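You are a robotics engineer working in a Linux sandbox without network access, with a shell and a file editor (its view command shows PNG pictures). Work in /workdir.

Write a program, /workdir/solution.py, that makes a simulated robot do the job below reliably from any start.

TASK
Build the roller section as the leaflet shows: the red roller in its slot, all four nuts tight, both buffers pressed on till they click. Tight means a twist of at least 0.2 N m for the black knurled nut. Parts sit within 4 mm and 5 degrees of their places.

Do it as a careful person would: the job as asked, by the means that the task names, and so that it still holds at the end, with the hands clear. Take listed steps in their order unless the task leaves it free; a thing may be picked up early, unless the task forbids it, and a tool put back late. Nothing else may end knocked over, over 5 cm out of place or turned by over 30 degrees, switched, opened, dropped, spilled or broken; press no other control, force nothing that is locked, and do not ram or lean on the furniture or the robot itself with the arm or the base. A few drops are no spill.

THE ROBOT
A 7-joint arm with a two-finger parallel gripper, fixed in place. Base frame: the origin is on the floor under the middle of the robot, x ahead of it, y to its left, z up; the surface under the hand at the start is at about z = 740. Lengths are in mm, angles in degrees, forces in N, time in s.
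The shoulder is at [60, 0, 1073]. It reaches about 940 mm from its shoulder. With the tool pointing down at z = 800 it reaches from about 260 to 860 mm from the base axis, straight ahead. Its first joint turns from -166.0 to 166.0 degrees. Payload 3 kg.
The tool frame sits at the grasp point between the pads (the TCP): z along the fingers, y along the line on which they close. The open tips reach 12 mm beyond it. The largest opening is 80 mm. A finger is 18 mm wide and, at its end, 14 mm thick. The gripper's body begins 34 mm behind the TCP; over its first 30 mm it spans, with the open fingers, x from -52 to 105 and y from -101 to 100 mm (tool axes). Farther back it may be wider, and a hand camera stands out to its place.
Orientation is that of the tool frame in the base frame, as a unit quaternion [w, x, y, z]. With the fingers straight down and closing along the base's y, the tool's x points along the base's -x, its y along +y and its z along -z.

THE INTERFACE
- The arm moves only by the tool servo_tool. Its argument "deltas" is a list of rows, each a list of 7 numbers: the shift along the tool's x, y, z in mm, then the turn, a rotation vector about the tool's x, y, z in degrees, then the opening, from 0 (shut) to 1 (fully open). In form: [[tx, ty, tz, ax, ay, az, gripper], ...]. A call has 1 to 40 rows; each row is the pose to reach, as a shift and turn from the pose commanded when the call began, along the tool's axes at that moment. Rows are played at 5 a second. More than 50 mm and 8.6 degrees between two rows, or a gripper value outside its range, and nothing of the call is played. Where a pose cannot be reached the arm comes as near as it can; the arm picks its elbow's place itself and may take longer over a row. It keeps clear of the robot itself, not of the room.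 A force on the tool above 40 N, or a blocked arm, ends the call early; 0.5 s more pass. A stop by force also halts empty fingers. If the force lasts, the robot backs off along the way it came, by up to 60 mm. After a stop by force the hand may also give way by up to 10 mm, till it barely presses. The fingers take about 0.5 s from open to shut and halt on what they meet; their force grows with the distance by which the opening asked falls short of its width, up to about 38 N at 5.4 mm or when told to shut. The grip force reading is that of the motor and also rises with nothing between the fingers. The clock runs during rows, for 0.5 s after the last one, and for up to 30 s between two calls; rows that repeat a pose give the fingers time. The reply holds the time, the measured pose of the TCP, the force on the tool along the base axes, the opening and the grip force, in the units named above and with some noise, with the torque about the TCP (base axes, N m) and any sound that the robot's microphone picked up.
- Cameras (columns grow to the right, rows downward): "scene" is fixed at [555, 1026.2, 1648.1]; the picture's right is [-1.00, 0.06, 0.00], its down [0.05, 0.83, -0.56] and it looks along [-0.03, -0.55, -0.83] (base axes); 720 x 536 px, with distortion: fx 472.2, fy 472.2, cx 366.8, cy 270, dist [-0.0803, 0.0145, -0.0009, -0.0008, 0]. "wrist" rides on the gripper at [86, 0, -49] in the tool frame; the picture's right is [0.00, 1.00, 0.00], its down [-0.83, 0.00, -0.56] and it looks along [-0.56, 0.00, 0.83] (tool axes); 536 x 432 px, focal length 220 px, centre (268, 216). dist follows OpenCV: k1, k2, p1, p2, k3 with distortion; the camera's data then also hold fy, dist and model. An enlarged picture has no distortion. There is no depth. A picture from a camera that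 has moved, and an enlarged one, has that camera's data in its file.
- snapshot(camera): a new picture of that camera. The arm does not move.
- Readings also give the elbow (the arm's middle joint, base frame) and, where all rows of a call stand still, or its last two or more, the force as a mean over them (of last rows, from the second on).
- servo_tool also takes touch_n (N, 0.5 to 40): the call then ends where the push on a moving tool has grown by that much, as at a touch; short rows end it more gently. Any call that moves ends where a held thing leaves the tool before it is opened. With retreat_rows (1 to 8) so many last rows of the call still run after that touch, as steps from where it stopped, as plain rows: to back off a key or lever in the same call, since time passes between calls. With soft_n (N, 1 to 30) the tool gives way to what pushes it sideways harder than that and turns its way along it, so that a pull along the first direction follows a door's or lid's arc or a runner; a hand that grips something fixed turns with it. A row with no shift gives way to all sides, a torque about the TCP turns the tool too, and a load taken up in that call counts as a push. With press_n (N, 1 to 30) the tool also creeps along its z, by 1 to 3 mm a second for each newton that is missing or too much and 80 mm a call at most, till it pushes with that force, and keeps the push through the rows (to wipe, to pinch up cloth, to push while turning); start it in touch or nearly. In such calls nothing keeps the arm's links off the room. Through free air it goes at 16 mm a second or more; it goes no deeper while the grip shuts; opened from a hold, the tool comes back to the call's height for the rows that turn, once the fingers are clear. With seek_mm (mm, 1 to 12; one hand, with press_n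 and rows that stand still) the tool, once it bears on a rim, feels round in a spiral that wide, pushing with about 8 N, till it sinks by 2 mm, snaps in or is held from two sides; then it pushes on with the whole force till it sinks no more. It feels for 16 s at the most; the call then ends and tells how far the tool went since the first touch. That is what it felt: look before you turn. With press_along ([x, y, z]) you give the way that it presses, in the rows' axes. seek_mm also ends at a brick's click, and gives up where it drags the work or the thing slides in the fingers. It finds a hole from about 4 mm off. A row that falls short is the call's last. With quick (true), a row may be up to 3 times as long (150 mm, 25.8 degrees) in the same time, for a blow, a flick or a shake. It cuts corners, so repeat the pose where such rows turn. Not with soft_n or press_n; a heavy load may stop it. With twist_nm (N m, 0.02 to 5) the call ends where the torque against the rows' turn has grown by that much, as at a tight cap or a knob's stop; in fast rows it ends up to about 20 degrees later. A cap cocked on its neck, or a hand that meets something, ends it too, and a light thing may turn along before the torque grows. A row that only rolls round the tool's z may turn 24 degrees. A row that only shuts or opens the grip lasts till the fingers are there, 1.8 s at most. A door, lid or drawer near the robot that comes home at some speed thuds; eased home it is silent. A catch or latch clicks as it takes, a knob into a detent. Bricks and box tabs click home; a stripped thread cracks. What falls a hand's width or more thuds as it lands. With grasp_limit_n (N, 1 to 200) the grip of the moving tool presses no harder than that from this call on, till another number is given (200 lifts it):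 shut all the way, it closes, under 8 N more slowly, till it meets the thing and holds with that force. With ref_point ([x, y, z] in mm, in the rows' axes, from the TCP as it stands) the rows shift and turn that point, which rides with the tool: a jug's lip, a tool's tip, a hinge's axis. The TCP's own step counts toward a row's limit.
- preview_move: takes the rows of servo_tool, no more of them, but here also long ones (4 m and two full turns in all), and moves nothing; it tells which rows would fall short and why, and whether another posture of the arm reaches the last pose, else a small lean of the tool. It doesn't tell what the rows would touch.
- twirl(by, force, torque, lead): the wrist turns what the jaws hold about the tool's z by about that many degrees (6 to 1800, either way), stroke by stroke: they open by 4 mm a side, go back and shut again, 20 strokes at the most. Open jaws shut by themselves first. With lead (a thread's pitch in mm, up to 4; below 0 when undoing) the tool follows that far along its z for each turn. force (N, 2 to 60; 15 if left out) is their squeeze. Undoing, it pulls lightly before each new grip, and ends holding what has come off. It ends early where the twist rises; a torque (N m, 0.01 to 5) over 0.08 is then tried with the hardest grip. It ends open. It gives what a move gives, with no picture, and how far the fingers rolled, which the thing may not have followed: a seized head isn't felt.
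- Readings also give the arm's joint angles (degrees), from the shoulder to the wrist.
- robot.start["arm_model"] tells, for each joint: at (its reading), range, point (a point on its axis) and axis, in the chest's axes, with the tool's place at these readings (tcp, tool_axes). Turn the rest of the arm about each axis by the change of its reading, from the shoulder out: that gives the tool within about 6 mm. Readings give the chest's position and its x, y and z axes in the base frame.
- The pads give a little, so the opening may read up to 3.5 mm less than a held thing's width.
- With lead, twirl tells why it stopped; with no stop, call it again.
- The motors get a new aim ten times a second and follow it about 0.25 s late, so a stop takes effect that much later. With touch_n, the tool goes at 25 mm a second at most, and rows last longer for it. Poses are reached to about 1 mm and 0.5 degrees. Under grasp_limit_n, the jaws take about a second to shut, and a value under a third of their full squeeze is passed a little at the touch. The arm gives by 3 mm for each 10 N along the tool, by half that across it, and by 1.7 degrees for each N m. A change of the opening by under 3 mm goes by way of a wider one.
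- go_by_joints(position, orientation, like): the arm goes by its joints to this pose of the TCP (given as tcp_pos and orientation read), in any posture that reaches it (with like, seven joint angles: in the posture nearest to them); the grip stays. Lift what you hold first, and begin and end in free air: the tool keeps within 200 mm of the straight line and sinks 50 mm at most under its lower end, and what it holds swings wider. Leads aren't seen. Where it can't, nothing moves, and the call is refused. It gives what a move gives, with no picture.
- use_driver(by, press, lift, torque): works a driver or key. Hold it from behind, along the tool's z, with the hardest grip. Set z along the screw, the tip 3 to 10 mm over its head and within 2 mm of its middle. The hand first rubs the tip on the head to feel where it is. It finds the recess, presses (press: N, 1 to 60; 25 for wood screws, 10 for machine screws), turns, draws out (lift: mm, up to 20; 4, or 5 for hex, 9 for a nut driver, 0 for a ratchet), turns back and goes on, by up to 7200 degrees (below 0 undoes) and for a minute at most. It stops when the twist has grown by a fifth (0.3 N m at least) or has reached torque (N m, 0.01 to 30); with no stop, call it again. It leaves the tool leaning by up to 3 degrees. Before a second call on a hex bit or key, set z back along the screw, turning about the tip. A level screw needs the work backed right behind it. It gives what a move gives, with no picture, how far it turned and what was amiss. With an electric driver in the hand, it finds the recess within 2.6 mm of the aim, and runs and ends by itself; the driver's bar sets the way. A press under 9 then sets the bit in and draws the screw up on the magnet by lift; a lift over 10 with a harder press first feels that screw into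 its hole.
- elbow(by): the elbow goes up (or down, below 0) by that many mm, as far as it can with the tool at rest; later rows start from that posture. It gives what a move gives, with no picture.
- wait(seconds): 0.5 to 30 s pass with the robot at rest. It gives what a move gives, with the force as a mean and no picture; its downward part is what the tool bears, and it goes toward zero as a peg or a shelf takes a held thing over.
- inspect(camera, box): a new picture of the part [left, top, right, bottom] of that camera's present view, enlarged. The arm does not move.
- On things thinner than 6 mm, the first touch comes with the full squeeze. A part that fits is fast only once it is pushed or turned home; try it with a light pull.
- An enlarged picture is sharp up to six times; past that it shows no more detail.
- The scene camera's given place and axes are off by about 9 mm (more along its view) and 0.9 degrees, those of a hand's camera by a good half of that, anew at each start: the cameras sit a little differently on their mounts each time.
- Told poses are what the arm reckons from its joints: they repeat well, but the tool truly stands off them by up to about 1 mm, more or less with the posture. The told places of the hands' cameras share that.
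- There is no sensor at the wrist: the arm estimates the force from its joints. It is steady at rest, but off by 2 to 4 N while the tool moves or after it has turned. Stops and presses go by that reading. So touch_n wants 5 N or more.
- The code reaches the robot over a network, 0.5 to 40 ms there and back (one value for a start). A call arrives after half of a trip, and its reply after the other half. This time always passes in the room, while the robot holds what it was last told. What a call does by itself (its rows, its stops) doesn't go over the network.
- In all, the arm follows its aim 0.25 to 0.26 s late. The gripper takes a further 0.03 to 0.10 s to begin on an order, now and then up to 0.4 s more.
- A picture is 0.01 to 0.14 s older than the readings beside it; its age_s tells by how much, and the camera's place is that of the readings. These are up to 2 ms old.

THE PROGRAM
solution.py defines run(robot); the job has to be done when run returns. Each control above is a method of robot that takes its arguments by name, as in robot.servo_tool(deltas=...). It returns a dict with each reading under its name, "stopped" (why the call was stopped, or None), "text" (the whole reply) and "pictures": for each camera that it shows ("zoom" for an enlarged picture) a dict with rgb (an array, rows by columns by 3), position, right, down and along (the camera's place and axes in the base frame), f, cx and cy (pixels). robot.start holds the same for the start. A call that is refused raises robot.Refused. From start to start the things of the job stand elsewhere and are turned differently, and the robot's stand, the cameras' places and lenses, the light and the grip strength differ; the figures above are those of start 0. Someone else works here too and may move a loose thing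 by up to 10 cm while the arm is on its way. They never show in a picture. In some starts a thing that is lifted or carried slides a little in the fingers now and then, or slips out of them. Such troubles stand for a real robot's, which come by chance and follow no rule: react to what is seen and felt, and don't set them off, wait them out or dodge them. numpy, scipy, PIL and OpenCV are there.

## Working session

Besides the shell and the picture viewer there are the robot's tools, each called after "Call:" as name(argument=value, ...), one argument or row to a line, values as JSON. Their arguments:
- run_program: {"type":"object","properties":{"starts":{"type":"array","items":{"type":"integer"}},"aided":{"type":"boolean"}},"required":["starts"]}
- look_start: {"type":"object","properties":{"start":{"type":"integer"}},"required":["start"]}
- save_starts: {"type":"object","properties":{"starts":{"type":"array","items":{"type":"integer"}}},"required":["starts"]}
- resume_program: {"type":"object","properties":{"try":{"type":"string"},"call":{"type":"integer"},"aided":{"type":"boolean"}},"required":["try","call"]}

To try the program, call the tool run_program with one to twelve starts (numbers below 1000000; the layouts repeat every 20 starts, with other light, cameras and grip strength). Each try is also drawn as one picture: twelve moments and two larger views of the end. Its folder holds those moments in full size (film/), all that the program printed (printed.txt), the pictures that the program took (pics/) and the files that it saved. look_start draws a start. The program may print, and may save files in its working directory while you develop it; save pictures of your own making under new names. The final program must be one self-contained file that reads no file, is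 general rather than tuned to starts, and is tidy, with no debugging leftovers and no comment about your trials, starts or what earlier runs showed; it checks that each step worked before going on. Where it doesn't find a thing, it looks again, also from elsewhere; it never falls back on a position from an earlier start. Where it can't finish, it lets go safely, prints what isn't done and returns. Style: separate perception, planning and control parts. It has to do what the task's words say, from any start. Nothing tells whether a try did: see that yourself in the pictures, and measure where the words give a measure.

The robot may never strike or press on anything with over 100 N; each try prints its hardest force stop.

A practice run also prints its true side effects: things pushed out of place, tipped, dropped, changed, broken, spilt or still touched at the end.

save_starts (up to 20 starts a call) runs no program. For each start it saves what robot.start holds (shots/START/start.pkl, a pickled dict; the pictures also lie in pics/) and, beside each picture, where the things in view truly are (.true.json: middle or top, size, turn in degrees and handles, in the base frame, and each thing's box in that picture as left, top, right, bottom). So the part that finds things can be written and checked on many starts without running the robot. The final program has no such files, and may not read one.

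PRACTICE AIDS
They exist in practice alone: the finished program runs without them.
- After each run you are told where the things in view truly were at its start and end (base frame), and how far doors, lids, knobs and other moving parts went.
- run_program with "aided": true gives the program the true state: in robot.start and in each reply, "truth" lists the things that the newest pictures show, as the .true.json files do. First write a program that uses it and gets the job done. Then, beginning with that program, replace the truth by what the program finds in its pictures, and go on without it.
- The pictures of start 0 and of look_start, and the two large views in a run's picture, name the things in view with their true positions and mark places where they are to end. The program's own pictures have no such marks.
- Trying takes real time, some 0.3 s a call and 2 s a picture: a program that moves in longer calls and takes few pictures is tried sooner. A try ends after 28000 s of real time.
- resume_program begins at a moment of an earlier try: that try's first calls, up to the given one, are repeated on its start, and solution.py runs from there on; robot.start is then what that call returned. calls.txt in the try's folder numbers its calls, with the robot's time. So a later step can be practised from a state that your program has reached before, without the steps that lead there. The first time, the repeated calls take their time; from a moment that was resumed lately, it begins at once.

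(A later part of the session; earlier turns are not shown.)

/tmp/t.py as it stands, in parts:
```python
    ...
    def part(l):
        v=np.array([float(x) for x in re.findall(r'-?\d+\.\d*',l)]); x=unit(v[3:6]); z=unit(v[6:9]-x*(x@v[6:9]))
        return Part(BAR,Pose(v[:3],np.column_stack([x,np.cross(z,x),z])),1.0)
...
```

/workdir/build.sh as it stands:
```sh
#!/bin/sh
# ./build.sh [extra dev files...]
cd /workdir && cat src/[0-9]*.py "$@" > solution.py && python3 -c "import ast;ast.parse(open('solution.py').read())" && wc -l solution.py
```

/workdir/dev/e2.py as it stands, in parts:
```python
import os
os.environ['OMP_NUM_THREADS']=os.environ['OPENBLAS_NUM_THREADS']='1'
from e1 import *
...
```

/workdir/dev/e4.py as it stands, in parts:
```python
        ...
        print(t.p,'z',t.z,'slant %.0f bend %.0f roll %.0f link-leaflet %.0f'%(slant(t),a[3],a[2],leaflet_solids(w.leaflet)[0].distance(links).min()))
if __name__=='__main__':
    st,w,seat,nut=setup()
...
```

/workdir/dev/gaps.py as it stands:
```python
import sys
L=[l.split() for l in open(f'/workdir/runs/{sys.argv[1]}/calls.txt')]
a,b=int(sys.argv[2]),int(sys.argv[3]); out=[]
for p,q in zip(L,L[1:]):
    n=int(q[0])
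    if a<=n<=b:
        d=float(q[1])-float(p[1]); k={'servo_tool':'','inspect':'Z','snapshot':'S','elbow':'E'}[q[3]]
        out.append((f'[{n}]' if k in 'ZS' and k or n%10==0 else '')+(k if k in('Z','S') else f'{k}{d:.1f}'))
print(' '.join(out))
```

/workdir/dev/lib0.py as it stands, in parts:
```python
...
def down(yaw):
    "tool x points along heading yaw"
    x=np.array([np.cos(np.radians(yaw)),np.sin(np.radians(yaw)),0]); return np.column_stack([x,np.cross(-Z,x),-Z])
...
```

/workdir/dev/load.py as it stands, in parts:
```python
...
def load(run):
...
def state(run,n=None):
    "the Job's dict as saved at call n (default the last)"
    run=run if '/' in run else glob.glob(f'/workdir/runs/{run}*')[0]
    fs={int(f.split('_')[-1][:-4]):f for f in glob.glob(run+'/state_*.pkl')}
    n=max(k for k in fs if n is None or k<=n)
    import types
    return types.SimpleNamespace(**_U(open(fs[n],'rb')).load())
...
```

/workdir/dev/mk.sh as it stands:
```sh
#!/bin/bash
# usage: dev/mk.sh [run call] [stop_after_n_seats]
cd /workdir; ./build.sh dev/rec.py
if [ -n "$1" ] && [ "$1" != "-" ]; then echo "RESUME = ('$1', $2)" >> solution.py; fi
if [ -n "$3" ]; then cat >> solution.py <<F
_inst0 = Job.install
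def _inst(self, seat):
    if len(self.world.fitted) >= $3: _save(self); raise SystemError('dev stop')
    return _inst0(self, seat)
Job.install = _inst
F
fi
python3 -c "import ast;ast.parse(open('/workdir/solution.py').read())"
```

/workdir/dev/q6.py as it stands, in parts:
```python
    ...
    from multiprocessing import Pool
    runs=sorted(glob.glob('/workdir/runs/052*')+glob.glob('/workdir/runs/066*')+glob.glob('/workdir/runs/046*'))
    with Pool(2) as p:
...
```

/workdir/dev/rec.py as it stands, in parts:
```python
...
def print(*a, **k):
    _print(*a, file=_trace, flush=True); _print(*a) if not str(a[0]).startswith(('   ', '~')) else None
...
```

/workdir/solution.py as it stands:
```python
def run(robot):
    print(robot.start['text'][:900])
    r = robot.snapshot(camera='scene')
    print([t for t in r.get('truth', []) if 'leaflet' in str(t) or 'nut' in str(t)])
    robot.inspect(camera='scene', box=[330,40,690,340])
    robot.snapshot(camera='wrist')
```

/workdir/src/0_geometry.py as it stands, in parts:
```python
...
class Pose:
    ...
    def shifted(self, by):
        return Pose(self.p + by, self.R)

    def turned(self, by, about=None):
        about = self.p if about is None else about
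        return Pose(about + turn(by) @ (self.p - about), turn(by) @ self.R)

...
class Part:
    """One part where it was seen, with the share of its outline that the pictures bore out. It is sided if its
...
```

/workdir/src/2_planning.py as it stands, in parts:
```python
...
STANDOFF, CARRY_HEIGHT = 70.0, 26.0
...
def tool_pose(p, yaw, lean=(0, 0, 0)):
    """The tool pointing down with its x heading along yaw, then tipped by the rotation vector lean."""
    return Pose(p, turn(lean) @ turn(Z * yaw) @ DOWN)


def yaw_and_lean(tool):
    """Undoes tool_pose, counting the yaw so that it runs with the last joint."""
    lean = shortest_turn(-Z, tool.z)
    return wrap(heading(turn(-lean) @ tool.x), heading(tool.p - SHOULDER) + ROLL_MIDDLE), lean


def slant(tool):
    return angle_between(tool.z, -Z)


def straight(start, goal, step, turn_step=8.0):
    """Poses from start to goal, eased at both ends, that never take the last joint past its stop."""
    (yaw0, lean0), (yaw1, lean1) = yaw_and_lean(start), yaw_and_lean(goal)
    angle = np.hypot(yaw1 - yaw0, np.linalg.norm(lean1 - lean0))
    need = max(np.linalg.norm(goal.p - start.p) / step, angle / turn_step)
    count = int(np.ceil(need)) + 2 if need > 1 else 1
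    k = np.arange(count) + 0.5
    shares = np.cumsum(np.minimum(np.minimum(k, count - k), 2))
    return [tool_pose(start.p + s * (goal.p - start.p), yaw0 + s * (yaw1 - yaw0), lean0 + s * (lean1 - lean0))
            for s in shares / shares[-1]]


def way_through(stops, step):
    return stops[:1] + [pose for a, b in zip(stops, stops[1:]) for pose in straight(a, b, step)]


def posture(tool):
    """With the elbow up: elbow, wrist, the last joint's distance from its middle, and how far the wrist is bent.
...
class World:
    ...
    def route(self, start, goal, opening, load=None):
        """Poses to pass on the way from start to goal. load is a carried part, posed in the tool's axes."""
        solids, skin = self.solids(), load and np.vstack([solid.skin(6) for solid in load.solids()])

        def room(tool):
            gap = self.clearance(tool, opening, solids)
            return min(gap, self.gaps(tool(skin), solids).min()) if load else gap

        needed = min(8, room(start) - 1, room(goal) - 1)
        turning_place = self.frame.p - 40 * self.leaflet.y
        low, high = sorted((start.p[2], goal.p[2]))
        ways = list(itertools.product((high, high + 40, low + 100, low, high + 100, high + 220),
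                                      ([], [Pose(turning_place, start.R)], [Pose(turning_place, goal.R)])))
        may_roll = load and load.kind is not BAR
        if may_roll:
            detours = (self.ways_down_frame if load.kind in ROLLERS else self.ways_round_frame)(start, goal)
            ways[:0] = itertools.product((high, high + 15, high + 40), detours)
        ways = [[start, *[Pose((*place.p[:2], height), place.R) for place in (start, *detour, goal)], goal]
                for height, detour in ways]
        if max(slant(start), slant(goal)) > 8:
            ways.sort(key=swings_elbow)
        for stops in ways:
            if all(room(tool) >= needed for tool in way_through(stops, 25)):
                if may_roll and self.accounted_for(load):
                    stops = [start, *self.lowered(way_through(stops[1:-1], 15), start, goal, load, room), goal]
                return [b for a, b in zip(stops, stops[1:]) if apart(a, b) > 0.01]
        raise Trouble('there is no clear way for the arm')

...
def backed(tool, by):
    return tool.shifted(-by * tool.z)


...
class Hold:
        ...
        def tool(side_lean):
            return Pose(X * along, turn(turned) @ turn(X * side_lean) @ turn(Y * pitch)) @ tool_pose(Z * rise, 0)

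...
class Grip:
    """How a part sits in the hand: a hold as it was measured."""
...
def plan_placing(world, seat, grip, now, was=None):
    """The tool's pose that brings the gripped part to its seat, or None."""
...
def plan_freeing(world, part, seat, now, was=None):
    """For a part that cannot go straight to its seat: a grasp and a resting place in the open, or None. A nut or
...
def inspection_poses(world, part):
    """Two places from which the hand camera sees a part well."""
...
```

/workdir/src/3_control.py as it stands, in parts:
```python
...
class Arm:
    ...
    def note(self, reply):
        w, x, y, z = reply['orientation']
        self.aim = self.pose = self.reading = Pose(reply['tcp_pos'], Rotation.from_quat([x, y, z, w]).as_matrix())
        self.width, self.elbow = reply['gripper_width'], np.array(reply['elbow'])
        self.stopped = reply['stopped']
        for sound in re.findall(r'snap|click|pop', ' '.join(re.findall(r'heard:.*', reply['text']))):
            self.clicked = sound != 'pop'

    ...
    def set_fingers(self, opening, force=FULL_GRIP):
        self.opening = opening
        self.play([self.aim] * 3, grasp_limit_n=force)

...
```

```bash
cd /workdir && cat > dev/e5.py <<'E'
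import os
os.environ['OMP_NUM_THREADS']=os.environ['OPENBLAS_NUM_THREADS']='1'
from load import *
import time
def go(a):
    run,k=a
    st=state(run,60); w=st.world; seat=st.seats[k]
    w.fitted=[s.part for s in st.seats[:k]]
    nuts=[p for p in w.loose if p.kind is NUT][:10-k]
    w.loose=nuts+[p for p in w.loose if p.kind is BUFFER]
    for p in w.loose: p.sided=p.kind is BUFFER
    nut=Part(NUT,seat.part.pose.turned(X*180),1.0,sided=True); w.loose.append(nut)
    out=f'{run[-12:]:14s} {seat.name}'; res=[]
    def rep(start,goal,op,load):
        t=time.time(); stops=[start]+w.route(start,goal,op,load); t=time.time()-t
        way=way_through(stops,25); arms=[(slant(t_),posture(t_)) for t_ in way]
        b=min([a[3] for s,a in arms if s>8] or [99]); n=sum(np.linalg.norm(q.p-p.p) for p,q in zip(way,way[1:]) if slant(q)>15)
        res.append((b,n,t)); return f' | b{b:3.0f} n{n:4.0f} {t:.0f}s'
    try:
        for _ in range(2):
            now=inspection_poses(w,nut)[-1]
            grasp,rest=plan_freeing(w,nut,seat,now)
            out+=rep(now,backed(grasp.tool,STANDOFF),grasp.opening,None)
            w.loose.remove(nut); grip=Grip(nut,grasp.hold)
            start=grasp.tool.shifted(Z*25); goal=plan_placing(w,rest,grip,start).shifted(Z*29)
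            out+=rep(start,goal,26,grip.load())
            nut=rest.part; w.loose.append(nut)
            out+=rep(goal.shifted(Z*31),inspection_poses(w,nut)[0],80,None)
    except Exception as e: out+=' '+repr(e)
    return out,res
if __name__=='__main__':
    from multiprocessing import Pool
    runs=[r for r in sorted(glob.glob('/workdir/runs/052*')+glob.glob('/workdir/runs/066*')+glob.glob('/workdir/runs/068*')) if glob.glob(r+'/state_2?.pkl')+glob.glob(r+'/state_3?.pkl')]
    runs=runs[:3]+runs[-2:]; R=[]
    with Pool(2) as p:
        for o,r in p.imap(go,[(r,k) for r in runs for k in range(7,11)]): print(o,flush=True); R+=r
    R=np.array(R); print('swinging',(R[:,0]<15).sum(),'of',len(R),'aslant mm',R[:,1].mean(),'time',R[:,2].max())
E
cd dev; time python e5.py > /tmp/old.txt; cat /tmp/old.txt; cd ..; python - <<'E'
p='src/2_planning.py'
s=open(p).read()
old='''        if max(slant(start), slant(goal)) > 8:
            ways.sort(key=swings_elbow)
'''
new='''        if max(slant(start), slant(goal)) > 8:
            ways[:0] = [[*stops[:2], *map(plumb, stops[1:-1]), *stops[-2:]] for stops in ways]
            ways.sort(key=swings_elbow)
'''
assert old in s
s=s.replace(old,new)
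old='''def straight(start'''
new='''def plumb(tool):
    """The tool at the same place and yaw, but pointing straight down."""
    return tool_pose(tool.p, yaw_and_lean(tool)[0])


def straight(start'''
s=s.replace(old,new)
old='''        """Poses to pass on the way from start to goal. load is a carried part, posed in the tool's axes."""
'''
new='''        """Poses to pass on the way from start to goal. load is a carried part, posed in the tool's axes.
        A slanting tool is set upright for the way if there is room for that."""
'''
assert old in s
s=s.replace(old,new)
open(p,'w').write(s)
E
cd dev; time python e5.py
```

```text
052_start139   nut 1 | b 64 n 104 0s | b 17 n 630 4s | b 48 n  95 0s | b 44 n  56 0s | b 36 n   5 0s | b 48 n  91 0s
052_start139   nut 2 | b 63 n  71 0s | b 36 n 161 1s | b 48 n  98 0s | b 44 n  56 0s | b 36 n   7 0s | b 48 n  91 0s
052_start139   nut 3 | b 60 n 106 0s | b 13 n 621 3s | b 48 n  95 0s | b 44 n  56 0s | b 36 n   5 0s | b 48 n  91 0s
052_start139   nut 4 | b 29 n  95 0s | b  6 n 636 8s | b 48 n  95 0s | b 44 n  56 0s | b 36 n   5 0s | b 48 n  91 0s
052_start140   nut 1 | b 64 n 104 0s | b 17 n 641 5s | b 47 n  95 0s | b 27 n  58 0s | b 20 n  49 1s | b 46 n  87 0s
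052_start140   nut 2 | b 63 n  79 0s | b 33 n 204 3s | b 50 n 103 0s | b 45 n  55 0s | b 38 n   7 0s | b 49 n  86 0s
052_start140   nut 3 | b 60 n 106 0s | b 14 n 639 4s | b 47 n  95 0s | b 27 n  58 0s | b 20 n  49 1s | b 46 n  87 0s
052_start140   nut 4 | b 29 n  95 0s | b  6 n 647 8s | b 47 n  95 0s | b 27 n  58 0s | b 20 n  49 1s | b 46 n  87 0s
052_start141   nut 1 | b 58 n  96 0s | b 10 n 639 5s | b 47 n  95 0s | b 42 n  52 0s | b 35 n   7 0s | b 46 n  87 0s
052_start141   nut 2 | b 61 n  79 0s | b 35 n 160 1s | b 47 n  98 0s | b 27 n  58 0s | b 17 n  11 0s | b 46 n  87 0s
052_start141   nut 3 | b 62 n 106 0s | b 11 n 635 2s | b 47 n  95 0s | b 42 n  52 0s | b 35 n   7 0s | b 46 n  87 0s
052_start141   nut 4 | b 30 n  96 0s | b  5 n 649 7s | b 47 n  95 0s | b 42 n  52 0s | b 35 n   7 0s | b 46 n  87 0s
066_start205   nut 1 | b 64 n 104 0s | b 17 n 637 4s | b 46 n  95 0s | b 42 n  57 0s | b 34 n   5 0s | b 45 n  91 0s
066_start205   nut 2 | b 63 n  78 0s | b 34 n 159 1s | b 46 n  98 0s | b 42 n  57 0s | b 34 n   7 0s | b 45 n  91 0s
066_start205   nut 3 | b 60 n 106 0s | b 14 n 632 3s | b 46 n  95 0s | b 42 n  57 0s | b 34 n   5 0s | b 45 n  91 0s
066_start205   nut 4 | b 29 n  95 0s | b  6 n 642 7s | b 46 n  95 0s | b 42 n  57 0s | b 34 n   5 0s | b 45 n  91 0s
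068_start227   nut 1 | b 58 n  95 0s | b 12 n 620 5s | b 45 n  95 0s | b 26 n  54 0s | b 15 n  15 1s | b 44 n  87 0s
068_start227   nut 2 | b 61 n  67 0s | b 30 n 196 1s | b 43 n 100 0s | b 39 n  54 0s | b 31 n   7 0s | b 42 n  85 0s
068_start227   nut 3 | b 62 n  96 0s | b 11 n 621 2s | b 45 n  95 0s | b 26 n  54 0s | b 15 n  15 1s | b 44 n  87 0s
068_start227   nut 4 | b 30 n  95 0s | b  6 n 626 7s | b 45 n  95 0s | b 26 n  54 0s | b 15 n  15 1s | b 44 n  87 0s
swinging 12 of 120 aslant mm 144.65264150312797 time 8.299107313156128
052_start139   nut 1 | b 67 n  57 0s | b 39 n  15 5s | b 45 n  47 0s | b 45 n  44 0s | b 37 n   2 0s | b 44 n  50 0s
052_start139   nut 2 | b 70 n  49 0s | b 38 n   2 3s | b 45 n  51 0s | b 44 n  44 0s | b 37 n   4 0s | b 44 n  50 0s
052_start139   nut 3 | b 64 n  57 0s | b 39 n  15 5s | b 45 n  47 0s | b 45 n  44 0s | b 37 n   2 0s | b 44 n  50 0s
052_start139   nut 4 | b 30 n  57 0s | b 24 n  13 3s | b 45 n  47 0s | b 45 n  44 0s | b 37 n   2 0s | b 44 n  50 0s
052_start140   nut 1 | b 67 n  57 0s | b 37 n  14 5s | b 44 n  47 0s | b 27 n  41 0s | b 23 n   2 0s | b 44 n  45 0s
052_start140   nut 2 | b 71 n  49 0s | b 40 n   7 3s | b 47 n  51 0s | b 46 n  44 0s | b 39 n   4 0s | b 46 n  50 0s
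052_start140   nut 3 | b 64 n  57 0s | b 37 n  14 5s | b 44 n  47 0s | b 27 n  41 0s | b 23 n   2 0s | b 44 n  45 0s
052_start140   nut 4 | b 30 n  57 0s | b 24 n  12 3s | b 44 n  47 0s | b 27 n  41 0s | b 23 n   2 0s | b 44 n  45 0s
052_start141   nut 1 | b 60 n  57 0s | b 37 n  11 5s | b 44 n  47 0s | b 44 n  38 0s | b 36 n   2 0s | b 43 n  45 0s
052_start141   nut 2 | b 68 n  49 0s | b 36 n   6 3s | b 44 n  51 0s | b 27 n  41 0s | b 23 n   4 0s | b 43 n  45 0s
052_start141   nut 3 | b 65 n  57 0s | b 37 n  11 5s | b 44 n  47 0s | b 44 n  38 0s | b 36 n   2 0s | b 43 n  45 0s
052_start141   nut 4 | b 31 n  57 0s | b 24 n  13 3s | b 44 n  47 0s | b 44 n  38 0s | b 36 n   2 0s | b 43 n  45 0s
066_start205   nut 1 | b 67 n  57 0s | b 37 n  15 6s | b 43 n  47 0s | b 43 n  44 0s | b 35 n   2 0s | b 43 n  50 0s
066_start205   nut 2 | b 70 n  49 0s | b 36 n   6 4s | b 43 n  51 0s | b 43 n  44 0s | b 35 n   4 0s | b 43 n  50 0s
066_start205   nut 3 | b 64 n  57 0s | b 37 n  15 6s | b 43 n  47 0s | b 43 n  44 0s | b 35 n   2 0s | b 43 n  50 0s
066_start205   nut 4 | b 30 n  57 0s | b 24 n  13 3s | b 43 n  47 0s | b 43 n  44 0s | b 35 n   2 0s | b 43 n  50 0s
068_start227   nut 1 | b 60 n  57 0s | b 35 n  14 6s | b 42 n  47 0s | b 26 n  41 0s | b 22 n   2 0s | b 41 n  45 0s
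068_start227   nut 2 | b 68 n  44 0s | b 34 n   3 4s | b 41 n  47 0s | b 41 n  44 0s | b 32 n   4 0s | b 40 n  50 0s
068_start227   nut 3 | b 65 n  57 0s | b 35 n  14 6s | b 42 n  47 0s | b 26 n  41 0s | b 22 n   2 0s | b 41 n  45 0s
068_start227   nut 4 | b 31 n  57 0s | b 24 n  12 3s | b 42 n  47 0s | b 26 n  41 0s | b 22 n   2 0s | b 41 n  45 0s
swinging 0 of 120 aslant mm 34.27551782911696 time 6.035297632217407
real	1m36.232s
user	2m59.356s
sys	0m0.146s

real	1m36.022s
user	3m9.305s
sys	0m0.110s
```

```bash
cd /workdir && dev/mk.sh x_30464 318 8 && cat >> solution.py <<'E'
_b0 = Job.build
def _build(self):
    arm, w = self.arm, self.world
    arm.robot = self.eyes.robot = REC
    arm.note(REC.start); arm.opening = REC.start['gripper_width']
    w.loose = [p for p in w.loose if p.pose.p[2] > 750] + [Part(NUT, self.seats[7].part.pose.turned(X * 180), 1.0, sided=True)]
    _b0(self)
Job.build = _build
E
```

```text
2076 solution.py
```

Call:
resume_program(
  try="073_start30464",
  call=314,
)

```text
start 30464: the program ran to its end; ended at 883 s after 171 calls; force stops 0; side effects: none; picture: runs/076_start30464/film.png
truly, at the start (base frame, mm): grey drum roller middle [695.0, 90.0, 770.0], turned 135.0 degrees; grey drum roller middle [599.0, 186.0, 770.0], turned 135.0 degrees; grey drum roller middle [827.0, 170.0, 770.0], turned 135.0 degrees; red brake roller middle [647.0, 138.0, 770.0], turned 135.0 degrees; grey drum roller middle [779.0, 218.0, 770.0], turned 135.0 degrees; blue keeper bar middle [417.0, 445.0, 758.0], turned 132.0 degrees; blue keeper bar middle [361.0, 390.0, 758.0], turned 132.0 degrees; black knurled nut middle [383.0, 671.0, 753.0], turned 135.0 degrees; black knurled nut middle [341.0, 695.0, 753.0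], turned 124.0 degrees; yellow end buffer middle [321.0, 748.0, 768.0], turned 138.0 degrees; black knurled nut middle [355.0, 623.0, 753.0], turned 135.0 degrees; black knurled nut middle [301.0, 668.0, 753.0], turned 135.0 degrees; yellow end buffer middle [273.0, 717.0, 768.0], turned 136.0 degrees; leaflet middle [340.0, 220.0, 873.0], turned 135.0 degrees
truly, at the end (base frame, mm): grey drum roller middle [650.0, 349.0, 782.0], turned 135.0 degrees; grey drum roller middle [605.0, 394.0, 782.0], turned 135.0 degrees; grey drum roller middle [559.0, 439.0, 782.0], turned 135.0 degrees; red brake roller middle [514.0, 484.0, 782.0], turned 135.0 degrees; grey drum roller middle [469.0, 530.0, 782.0], turned 135.0 degrees; blue keeper bar middle [591.0, 471.0, 790.0], turned 135.0 degrees; blue keeper bar middle [527.0, 406.0, 791.0], turned 135.0 degrees; black knurled nut middle [232.0, 545.0, 753.0], turned -108.0 degrees; black knurled nut middle [722.0, 339.0, 800.0], turned 106.0 degrees; yellow end buffer middle [308.0, 721.0, 768.0], turned 138.0 degrees; black knurled nut middle [355.0, 623.0, 753.0], turned 135.0 degrees; black knurled nut middle [301.0, 668.0, 753.0], turned 135.0 degrees; yellow end buffer middle [273.0, 717.0, 768.0], turned 136.0 degrees; leaflet middle [340.0, 220.0, 873.0], turned 135.0 degrees
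nut 1: the part slipped out of the fingers
nut 1: nut 1 has not taken the thread, so it is to be turned over
Traceback (most recent call last):
  File "solution.py", line 2000, in run
    try: _run(REC)
         ~~~~^^^^^
  File "solution.py", line 1966, in run
    job.build()
    ~~~~~~~~~^^
  File "solution.py", line 2089, in _build
    _b0(self)
    ~~~^^^^^^
  File "solution.py", line 1940, in build
    self.install(seat)
    ~~~~~~~~~~~~^^^^^^
  File "solution.py", line 2080, in _inst
    if len(self.world.fitted) >= 8: _save(self); raise SystemError('dev stop')
                                                 ^^^^^^^^^^^^^^^^^^^^^^^^^^^^^
SystemError: dev stop

real time 202.47754621505737
```

```bash
cd /workdir && grep -v "^~     " runs/076_start30464/trace.txt | cut -c1-210 | sed -n 1,150p | sed 's/grasp_limit_n/gl/; s/the commanded pose now lies.*//; s/servo //'
```

```text
~ state 318
~ == find_part nut 1 real 0
   #1 n=10  p=[735.0, 370.5, 916.2] F=[0.0, 0.3, -1.5] M=0.0 w=79.8 q3=-5 q7=-108 t=528.2 
   #3 n=3  p=[715.1, 330.7, 915.5] F=[-0.3, 1.5, 0.7] M=0.1 w=79.8 q3=-5 q7=-110 t=529.4 
~ measure nut [722.28 337.55 803.02] x[-0.71 -0.71  0.  ] z[-0. -0. -1.] seen 0.90 (0.0s)
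~ plan_pick None (0.0s)
~ == lay_in_the_open  real 5
   #5 n=12  p=[749.3, 291.7, 916.2] F=[-0.3, 1.5, -0.5] M=-0.13 w=79.8 q3=5 q7=-112 t=535.2 
   #6 n=9  p=[748.7, 291.1, 856.5] F=[0.0, 1.6, -0.1] M=-0.05 w=79.8 q3=9 q7=-119 t=537.5 
   #7 n=6 {'touch_n': 10} p=[732.5, 319.0, 824.2] F=[0.0, -0.2, 0.3] M=-0.02 w=33.3 q3=10 q7=-120 t=540.2 
~ last look [-0.86  0.99 -2.52]
   #9 n=10 {'touch_n': 7} p=[723.4, 334.8, 805.4] F=[-0.2, 0.9, 0.0] M=-0.06 w=33.3 q3=11 q7=-120 t=542.8 
   #10 n=3 {'gl': 200} p=[723.4, 334.8, 805.4] F=[-0.4, 0.8, -0.3] M=-0.11 w=25.5 q3=11 q7=-120 t=544.1 ['mean force: [-0.1, 0.77, -0.4]']
   #11 n=6  p=[724.0, 334.6, 830.0] F=[1.0, -0.1, -0.7] M=0.05 w=25.5 q3=11 q7=-119 t=545.9 
   #12 n=12  p=[724.3, 334.3, 835.4] F=[0.7, 0.2, -1.8] M=0.07 w=25.5 q3=0 q7=-109 t=555.0 
   #13 n=12  p=[693.8, 305.1, 828.8] F=[-1.3, -0.6, -0.2] M=0.21 w=25.5 q3=-11 q7=-100 t=557.9 
   #14 n=12  p=[593.2, 245.1, 785.0] F=[0.1, -0.9, -0.1] M=0.2 w=25.5 q3=-10 q7=-106 t=560.8 
   #15 n=12  p=[470.8, 368.3, 785.3] F=[0.6, -0.7, -1.1] M=0.14 w=25.5 q3=-6 q7=-101 t=563.8 
   #16 n=12  p=[347.8, 492.1, 789.5] F=[0.8, -1.8, -0.5] M=0.2 w=25.5 q3=-2 q7=-95 t=566.7 
   #17 n=12  p=[285.7, 544.1, 785.5] F=[-0.8, -0.6, -0.9] M=0.21 w=0.0 q3=1 q7=-90 t=569.1 ['stopped in row 10: the held thing left the tool; the commanded pose is now the measured one']
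nut 1: the part slipped out of the fingers
~ == recover nut 1 real 30
   #18 n=3 {'gl': 200} p=[286.2, 543.6, 785.5] F=[-0.3, 0.1, 0.0] M=0.2 w=0.0 q3=1 q7=-90 t=570.2 ['mean force: [-0.15, -0.1, 0.35]']
   #19 n=12 {'touch_n': 25} p=[286.5, 543.6, 870.0] F=[-0.8, -0.5, 0.1] M=0.0 w=0.0 q3=2 q7=-90 t=574.5 
~ state 337
~ == find_part nut 1 real 32
~ == survey  real 32
   #20 n=17  p=[566.2, 444.7, 1079.9] F=[0.6, -0.4, 0.4] M=0.04 w=0.0 q3=-5 q7=-156 t=578.5 
   #22 n=10  p=[755.3, 270.2, 1079.6] F=[-0.1, -1.3, 1.3] M=-0.06 w=0.0 q3=-12 q7=-159 t=581.1 
   #24 n=17  p=[315.4, 610.7, 1078.8] F=[1.7, -0.1, -1.2] M=-0.25 w=0.0 q3=5 q7=-154 t=585.1 
~ find_leaflet (array([407.99, 287.36, 743.47]), np.float64(134.93504861618163)) (1.1s)
~ find_parts  (0.0s)
~ find_parts  (0.0s)
~ find_parts  (0.0s)
~ find_parts 
~ find_parts 
   #27 n=21  p=[428.9, 570.8, 864.4] F=[0.9, -0.5, 0.0] M=0.01 w=79.8 q3=-7 q7=-82 t=595.6 
   #29 n=7  p=[364.6, 507.7, 864.8] F=[2.6, 0.7, -0.8] M=-0.1 w=79.8 q3=-6 q7=-79 t=597.6 
~ measure nut [372.7  515.55 748.  ] x[-0.71  0.71  0.  ] z[-0. -0.  1.] seen 0.95 (0.0s)
~ plan_pick tool [371.17 514.01 760.31] yaw/lean (np.float64(225.0052512329462), array([ 7.07, -7.07,  0.  ])) open 33.0 w 26 (0.4s)
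   #31 n=21  p=[363.0, 505.3, 829.2] F=[1.1, 2.0, -2.4] M=-0.23 w=79.8 q3=-20 q7=2 t=603.1 
   #32 n=6 {'touch_n': 10} p=[368.8, 511.6, 784.3] F=[0.7, -1.6, 1.4] M=0.04 w=33.0 q3=-16 q7=0 t=605.8 
~ last look [-0.14  0.08 -0.  ]
   #34 n=10 {'touch_n': 7} p=[371.2, 513.8, 760.8] F=[0.9, 1.1, -1.2] M=0.08 w=33.0 q3=-14 q7=-0 t=608.4 
   #35 n=3 {'gl': 200} p=[371.2, 513.8, 760.7] F=[0.6, 0.8, -2.1] M=-0.03 w=25.5 q3=-14 q7=-0 t=609.7 ['mean force: [0.37, 0.57, -1.86]']
   #36 n=6  p=[370.6, 514.0, 785.0] F=[-0.3, 0.9, -1.2] M=0.0 w=25.5 q3=-17 q7=-1 t=611.4 
~ == place nut 1 real 53
   #37 n=40  p=[720.2, 337.1, 836.2] F=[0.1, 0.7, -2.0] M=-0.09 w=24.9 q3=-18 q7=-33 t=623.1 
   #38 n=2  p=[720.2, 337.3, 844.2] F=[1.0, 0.5, -0.9] M=0.07 w=24.9 q3=-18 q7=-33 t=624.0 
   #39 elbow n=0 {'by': 6.320391164782222} p=[720.2, 337.3, 844.1] F=[1.1, 0.5, -0.6] M=-0.02 w=24.9 q3=-17 q7=-32 t=624.9 
   #40 n=5 {'touch_n': 10} p=[720.4, 336.3, 832.6] F=[-0.6, 0.2, -0.5] M=0.05 w=24.9 q3=-16 q7=-33 t=626.5 
   #41 n=3  p=[720.5, 336.2, 831.4] F=[-1.2, -0.3, -0.8] M=0.1 w=24.9 q3=-16 q7=-33 t=627.6 ['mean force: [-1.27, -0.64, -0.82]']
~ == measure_grip  real 65
~ measure_grip (array([ 0.05,  0.18, 11.18]), array([-0.23, -5.93, -0.03]), 'part', array([721.62, 337.81, 820.76]))
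   #43 n=3  p=[720.5, 337.2, 830.9] F=[-0.6, 0.4, 0.7] M=0.1 w=24.9 q3=-18 q7=-30 t=628.8 ['mean force: [-0.42, 0.18, -0.01]']
~ == measure_grip  real 66
~ measure_grip (array([ 0.06,  0.19, 11.26]), array([-0.25, -3.55, -0.  ]), 'part', array([721.12, 337.89, 819.82]))
   #45 n=3  p=[721.0, 337.1, 831.3] F=[-0.2, -0.2, 0.1] M=0.09 w=24.9 q3=-18 q7=-29 t=629.9 ['mean force: [-0.72, 0.01, 0.43]']
   #46 n=11 {'touch_n': 6} p=[720.9, 337.7, 819.3] F=[-0.8, 0.3, -0.5] M=0.03 w=24.9 q3=-18 q7=-29 t=632.7 
   #47 n=3 {'gl': 200} p=[721.2, 337.7, 819.5] F=[-0.9, -0.6, 0.3] M=-0.09 w=35.0 q3=-18 q7=-29 t=634.0 ['mean force: [-0.77, -0.23, -0.21]']
   #48 n=10  p=[721.0, 337.6, 880.0] F=[-0.8, 0.7, -0.6] M=-0.13 w=35.0 q3=-18 q7=-28 t=636.5 
~ == tighten nut 1 real 70
   #49 n=21  p=[721.7, 338.0, 863.1] F=[-3.5, -1.5, 1.8] M=0.1 w=35.0 q3=4 q7=-148 t=641.3 
~ locate nut (array([ 0.25, -0.78, -3.97]), array([-0.82, -0.05,  0.  ]), np.float64(0.98))
   #51 n=7  p=[721.7, 337.7, 832.8] F=[-2.7, -0.3, 2.9] M=0.0 w=31.9 q3=4 q7=-148 t=643.3 ['mean force: [-2.26, -0.59, 2.47]']
   #52 n=10 {'touch_n': 7} p=[721.5, 337.7, 812.8] F=[-1.1, -0.7, -1.1] M=0.06 w=31.9 q3=4 q7=-148 t=645.8 
   #53 n=3 {'gl': 200} p=[721.5, 337.8, 812.8] F=[0.5, -0.6, -0.4] M=0.01 w=25.2 q3=4 q7=-148 t=647.2 ['mean force: [-0.12, -0.71, -0.71]']
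   #54 n=12 {'touch_n': 7} p=[721.8, 337.9, 821.0] F=[-0.1, -0.4, -1.1] M=-0.01 w=25.2 q3=4 q7=-148 t=650.1 
   #55 n=12 {'touch_n': 7} p=[721.6, 337.9, 813.4] F=[0.6, 1.2, 1.4] M=0.15 w=25.2 q3=4 q7=-148 t=653.0 
   #56 n=3 {'gl': 200} p=[721.6, 338.0, 813.5] F=[0.5, 2.0, 1.5] M=0.15 w=32.2 q3=4 q7=-148 t=654.3 ['mean force: [0.44, 1.76, 0.99]']
   #57 n=8  p=[721.3, 338.7, 878.6] F=[0.2, -0.2, -0.3] M=-0.03 w=32.2 q3=5 q7=-148 t=656.5 
nut 1: nut 1 has not taken the thread, so it is to be turned over
~ == recover nut 1 real 78
   #58 n=3 {'gl': 200} p=[721.3, 338.7, 878.4] F=[-0.1, -0.1, 0.1] M=0.0 w=32.2 q3=5 q7=-148 t=657.6 ['mean force: [-0.21, -0.3, 0.2]']
~ state 376
~ == find_part nut 1 real 79
   #59 n=10  p=[734.8, 371.1, 914.8] F=[-1.0, 0.3, -0.3] M=0.08 w=79.8 q3=-3 q7=-107 t=660.2 
   #61 n=3  p=[714.2, 330.7, 915.3] F=[0.4, 1.0, -0.6] M=0.14 w=79.8 q3=-3 q7=-109 t=661.4 
~ measure nut [722.28 337.58 801.47] x[-0.7  -0.71  0.07] z[-0.07 -0.04 -1.  ] seen 0.90 (0.0s)
~ plan_pick None (0.0s)
~ == lay_in_the_open  real 84
   #63 n=12  p=[711.8, 288.3, 915.2] F=[0.6, 1.2, -2.0] M=-0.04 w=79.8 q3=-14 q7=-61 t=668.0 
   #64 n=12  p=[711.3, 283.7, 908.8] F=[0.4, 1.8, 0.1] M=-0.04 w=79.8 q3=10 q7=-101 t=670.9 
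   #65 n=4  p=[710.8, 284.0, 862.0] F=[0.7, 1.4, -1.2] M=-0.13 w=79.8 q3=11 q7=-106 t=672.3 
   #66 n=6 {'touch_n': 10} p=[717.6, 314.2, 828.6] F=[-0.1, -0.1, 0.8] M=0.05 w=33.3 q3=12 q7=-105 t=674.9 
~ last look [-0.47  0.32 -1.21]
   #68 n=10 {'touch_n': 7} p=[719.9, 329.6, 808.8] F=[-0.4, 0.3, 0.5] M=-0.03 w=33.3 q3=13 q7=-105 t=677.5 
   #69 n=3 {'gl': 200} p=[719.9, 329.6, 809.3] F=[-0.1, 1.4, 2.6] M=-0.09 w=24.9 q3=13 q7=-105 t=678.8 ['mean force: [-0.16, 0.92, 1.78]']
   #70 n=6  p=[719.8, 329.4, 834.2] F=[-0.1, 0.5, 0.6] M=-0.04 w=24.9 q3=12 q7=-103 t=680.6 
   #71 n=12  p=[720.4, 329.2, 840.7] F=[0.7, -0.2, -0.1] M=0.23 w=24.9 q3=-8 q7=-70 t=688.7 
   #72 n=12  p=[687.4, 298.1, 829.5] F=[0.3, 1.2, -1.4] M=0.26 w=24.9 q3=-19 q7=-59 t=691.6 
   #73 elbow n=0 {'by': 6.594104844534286} p=[688.1, 298.2, 829.2] F=[1.6, 1.2, -1.2] M=0.15 w=24.9 q3=-17 q7=-58 t=692.5 
   #74 n=12  p=[584.0, 255.1, 793.1] F=[0.4, 0.0, -2.4] M=0.13 w=24.9 q3=-14 q7=-67 t=695.5 
   #75 n=12  p=[460.5, 378.4, 792.8] F=[-0.3, -1.0, 0.7] M=0.16 w=24.9 q3=-6 q7=-79 t=698.4 
   #76 n=12  p=[337.1, 501.4, 792.3] F=[0.8, -0.4, -1.0] M=0.17 w=24.9 q3=2 q7=-90 t=701.3 
   #77 n=12  p=[223.4, 547.0, 792.7] F=[0.0, -1.3, -0.8] M=0.17 w=24.9 q3=5 q7=-85 t=704.2 
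   #78 n=12  p=[223.1, 547.5, 792.5] F=[-0.2, -0.7, -0.3] M=0.18 w=24.9 q3=-14 q7=-56 t=707.2 
   #79 n=9  p=[223.3, 547.2, 789.9] F=[0.0, -2.6, -0.9] M=0.6 w=24.9 q3=-22 q7=-44 t=709.5 
   #80 elbow n=0 {'by': 7.370658292714779} p=[223.7, 547.2, 790.1] F=[-0.9, -2.1, -0.5] M=0.52 w=24.9 q3=-18 q7=-42 t=710.4 
   #81 n=5 {'touch_n': 10} p=[223.4, 547.6, 778.0] F=[0.3, -0.8, -0.3] M=0.08 w=24.9 q3=-17 q7=-42 t=712.0 
   #82 n=3  p=[223.4, 547.6, 778.1] F=[0.9, -0.8, 0.3] M=0.02 w=24.9 q3=-17 q7=-42 t=713.1 ['mean force: [0.94, -0.73, 0.13]']
~ == measure_grip  real 115
~ measure_grip (array([-1.  , -0.06, 12.39]), array([ -0.71, 137.37,   1.61]), 'part', array([231.28, 545.04, 768.99]))
   #84 n=3  p=[223.3, 547.8, 779.9] F=[1.0, 1.7, -1.0] M=-0.22 w=24.9 q3=-18 q7=-40 t=714.3 ['mean force: [0.71, 1.1, -0.84]']
   #85 n=13 {'touch_n': 7} p=[223.7, 548.1, 762.2] F=[-0.3, -1.5, 1.5] M=0.22 w=24.9 q3=-17 q7=-40 t=717.5 ["stopped in row 13: the force on the tool changed by as much as was asked; the commanded pose no
   #86 n=3 {'gl': 200} p=[223.7, 548.1, 762.2] F=[-0.3, -1.5, 0.3] M=0.26 w=35.0 q3=-17 q7=-40 t=718.8 ['mean force: [-0.01, -1.67, 0.5]']
   #87 n=10  p=[223.0, 548.5, 821.8] F=[0.2, -0.4, -0.6] M=-0.06 w=35.0 q3=-17 q7=-43 t=721.3 
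~ state 405
~ == find_part nut 1 real 119
   #88 n=12  p=[222.7, 548.0, 869.2] F=[0.2, -0.9, 1.2] M=-0.05 w=79.8 q3=-4 q7=-80 t=724.6 
   #89 n=10  p=[376.6, 704.8, 869.5] F=[-0.2, 0.1, 1.2] M=-0.04 w=79.8 q3=-6 q7=-71 t=727.1 
   #91 n=6  p=[333.6, 687.3, 870.3] F=[-0.8, -1.1, 0.2] M=-0.12 w=79.8 q3=-5 q7=-69 t=728.9 
~ measure nut [340.5  694.39 753.49] x[-0.71  0.71 -0.  ] z[0. 0. 1.] seen 1.00 (0.0s)
~ plan_pick tool [340.5  694.39 765.99] yaw/lean (np.float64(315.00507074144645), array([-0.,  0.,  0.])) open 33.0 w 26 (0.0s)
   #93 n=3  p=[341.0, 693.7, 835.9] F=[0.0, -1.3, 1.8] M=-0.12 w=79.8 q3=-4 q7=-69 t=730.2 
   #94 n=6 {'touch_n': 10} p=[340.2, 694.4, 789.6] F=[-1.1, -0.4, 0.1] M=0.09 w=33.3 q3=-5 q7=-70 t=732.9 
~ last look [-0.03 -0.22  0.27]
   #96 n=9 {'touch_n': 7} p=[340.9, 694.4, 766.8] F=[1.2, -0.1, 0.6] M=0.04 w=33.3 q3=-5 q7=-70 t=735.2 
   #97 n=3 {'gl': 200} p=[340.9, 694.4, 766.8] F=[1.5, -0.5, 0.1] M=0.06 w=24.9 q3=-5 q7=-70 t=736.6 ['mean force: [1.39, -0.36, 0.26]']
   #98 n=6  p=[340.8, 693.9, 791.2] F=[0.8, -0.1, -0.9] M=-0.04 w=24.9 q3=-5 q7=-70 t=738.3 
~ == place nut 1 real 127
   #99 n=38  p=[721.5, 337.7, 844.4] F=[0.9, 2.3, 0.2] M=-0.23 w=24.9 q3=-8 q7=-112 t=748.4 
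   #100 n=5 {'touch_n': 10} p=[721.3, 338.0, 833.2] F=[-2.7, -2.2, -1.7] M=0.11 w=24.9 q3=-8 q7=-112 t=750.0 
   #101 n=3  p=[721.4, 338.0, 832.2] F=[-0.6, -1.4, -1.5] M=0.16 w=24.9 q3=-8 q7=-112 t=751.1 ['mean force: [-1.01, -1.34, -1.69]']
~ == measure_grip  real 136
~ measure_grip (array([ 0.09,  0.24, 13.47]), array([-0.04, -0.15, -0.05]), 'part', array([721.09, 337.78, 818.52]))
   #103 n=3  p=[721.4, 338.1, 833.1] F=[0.5, -2.3, -0.6] M=0.13 w=24.9 q3=-8 q7=-112 t=752.2 ['mean force: [0.32, -1.5, -0.77]']
   #104 n=11 {'touch_n': 6} p=[722.0, 338.3, 821.7] F=[-1.0, 0.4, -0.4] M=-0.03 w=24.9 q3=-9 q7=-113 t=755.0 
   #105 n=3 {'gl': 200} p=[722.0, 338.3, 821.8] F=[-0.1, 0.2, -0.3] M=-0.03 w=34.7 q3=-9 q7=-113 t=756.3 ['mean force: [-0.21, 0.45, -0.61]']
   #106 n=10  p=[722.3, 338.8, 882.1] F=[-1.0, 0.8, 1.1] M=-0.15 w=34.7 q3=-9 q7=-112 t=758.8 
~ == tighten nut 1 real 139
   #107 n=10  p=[721.4, 338.2, 864.2] F=[0.1, 0.5, 0.4] M=0.0 w=34.7 q3=-3 q7=-151 t=761.4 
~ locate nut (array([ 0.37, -0.4 ,  3.18]), array([ 0.07,  0.57, -0.  ]), np.float64(0.99))
   #109 n=7  p=[721.1, 338.7, 832.5] F=[-0.9, 0.7, -0.8] M=0.02 w=31.9 q3=-2 q7=-151 t=763.4 ['mean force: [-1.17, 0.49, -0.59]']
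   #110 n=8 {'touch_n': 7} p=[722.1, 338.4, 818.8] F=[-1.3, -0.2, 0.6] M=-0.03 w=31.9 q3=-2 q7=-151 t=765.5 
   #111 n=3 {'gl': 30} p=[722.1, 338.5, 819.0] F=[-1.2, 0.7, 0.9] M=0.01 w=25.2 q3=-2 q7=-151 t=766.6 ['mean force: [-1.13, 0.73, 0.39]']
   #112 n=7 {'twist_nm': 1.0} p=[721.3, 338.5, 818.3] F=[3.1, 3.6, -3.0] M=-0.16 w=25.2 q3=-30 q7=3 t=768.6 
   #113 n=12  p=[722.4, 338.2, 819.5] F=[-0.3, -2.2, 0.7] M=0.0 w=32.2 q3=-2 q7=-151 t=771.7 
   #114 n=3 {'gl': 30} p=[721.8, 338.5, 818.4] F=[3.2, 1.2, 3.2] M=0.02 w=24.9 q3=-2 q7=-151 t=772.8 ['mean force: [3.68, 0.99, 2.88]']
   #115 n=7 {'twist_nm': 1.0} p=[721.7, 338.5, 817.9] F=[3.8, 4.4, -5.3] M=-0.24 w=24.9 q3=-30 q7=2 t=774.8 
   #116 n=12  p=[721.6, 338.1, 818.0] F=[0.4, -1.9, -1.6] M=0.05 w=31.9 q3=-3 q7=-152 t=777.9 
   #117 n=3 {'gl': 30} p=[721.5, 338.5, 818.0] F=[0.4, 2.0, -2.2] M=0.1 w=25.5 q3=-3 q7=-152 t=779.0 ['mean force: [0.83, 1.87, -2.53]']
   #118 n=7 {'twist_nm': 1.0} p=[721.9, 338.6, 817.5] F=[8.4, 5.9, -2.4] M=-0.3 w=25.5 q3=-31 q7=2 t=780.9 
   #119 n=12  p=[721.6, 338.1, 817.9] F=[-1.6, -0.8, 1.6] M=-0.1 w=32.5 q3=-3 q7=-152 t=784.7 
   #120 n=3 {'gl': 30} p=[721.4, 338.5, 817.7] F=[-1.2, 1.0, 3.9] M=-0.04 w=24.9 q3=-3 q7=-152 t=785.8 ['mean force: [-1.44, 0.59, 3.51]']
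   #121 n=7 {'twist_nm': 1.0} p=[721.8, 338.5, 817.1] F=[8.6, 7.6, -3.4] M=-0.19 w=24.9 q3=-31 q7=2 t=787.7 
   #122 n=12  p=[721.2, 337.3, 816.7] F=[1.5, -0.3, 0.0] M=0.04 w=31.9 q3=-3 q7=-151 t=791.3 
   #123 n=3 {'gl': 30} p=[721.4, 338.4, 817.0] F=[1.3, 1.9, -1.1] M=-0.11 w=25.2 q3=-3 q7=-151 t=792.4 ['mean force: [1.24, 2.16, -1.09]']
   #124 n=7 {'twist_nm': 1.0} p=[722.0, 338.4, 816.3] F=[7.1, 7.5, -1.6] M=-0.14 w=25.2 q3=-30 q7=3 t=794.3 
   #125 n=12  p=[721.3, 337.2, 816.5] F=[0.4, 1.7, 0.3] M=-0.02 w=32.2 q3=-2 q7=-151 t=798.3 
```

```bash
cd /workdir && ./build.sh && cd dev && python gaps.py 073_start52066 100 150; python gaps.py 072_start267 100 150; python gaps.py 073_start5062 100 160
```

```text
1971 solution.py
[100]1.6 5.3 1.5 1.1 1.1 [105]Z 1.2 2.1 2.5 1.3 [110]2.5 [111]Z 3.3 [113]Z 1.7 [115]Z 3.4 4.0 [118]S 2.5 [120]S 4.0 [122]S [123]S 14.8 E0.9 [126]Z 1.9 [128]Z 1.2 [130]2.7 [131]S 2.5 1.3 1.8 7.1 1.5 1.1 [138]Z 1.2 [140]2.1 2.3 1.3 2.5 [144]Z 1.9 1.7 1.3 2.2 1.7 [150]1.3
[100]1.7 5.4 1.5 1.1 [104]Z 1.1 2.2 2.5 1.3 2.6 [110]Z 3.4 [112]Z 1.8 [114]Z 4.4 4.0 [117]S 2.6 [119]S [120]4.1 [121]S [122]S 16.6 [124]Z 2.0 [126]Z 1.4 2.6 [129]S [130]2.4 1.3 1.8 7.1 1.6 1.1 [136]Z 1.2 2.1 2.6 [140]1.1 2.5 [142]Z 2.0 2.0 1.3 2.3 2.1 1.3 2.3 [150]1.9
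[100]1.5 1.1 [102]Z 1.2 2.1 2.5 2.2 2.5 [108]Z 2.9 [110]Z 1.7 [112]Z 2.9 4.2 [115]S 2.5 [117]S 3.9 [119]S [120]S 33.9 [122]Z 2.0 [124]Z 2.4 2.7 [127]S 1.1 1.7 [130]1.1 4.4 [132]S 3.6 [134]S 2.6 [136]S [137]S 35.2 [139]Z [140]1.7 [141]Z 1.3 2.6 [144]S 2.3 1.3 1.8 11.0 1.5 [150]1.1 [151]Z 1.2 2.1 2.5 1.8 2.5 [157]Z 2.0 2.1 [160]1.3
```

Call:
save_starts(
  starts=[52066,267],
)

```text
shots/52066: start.pkl, pics/000_scene.true.json, pics/000_wrist.true.json
shots/267: start.pkl, pics/000_scene.true.json, pics/000_wrist.true.json
```

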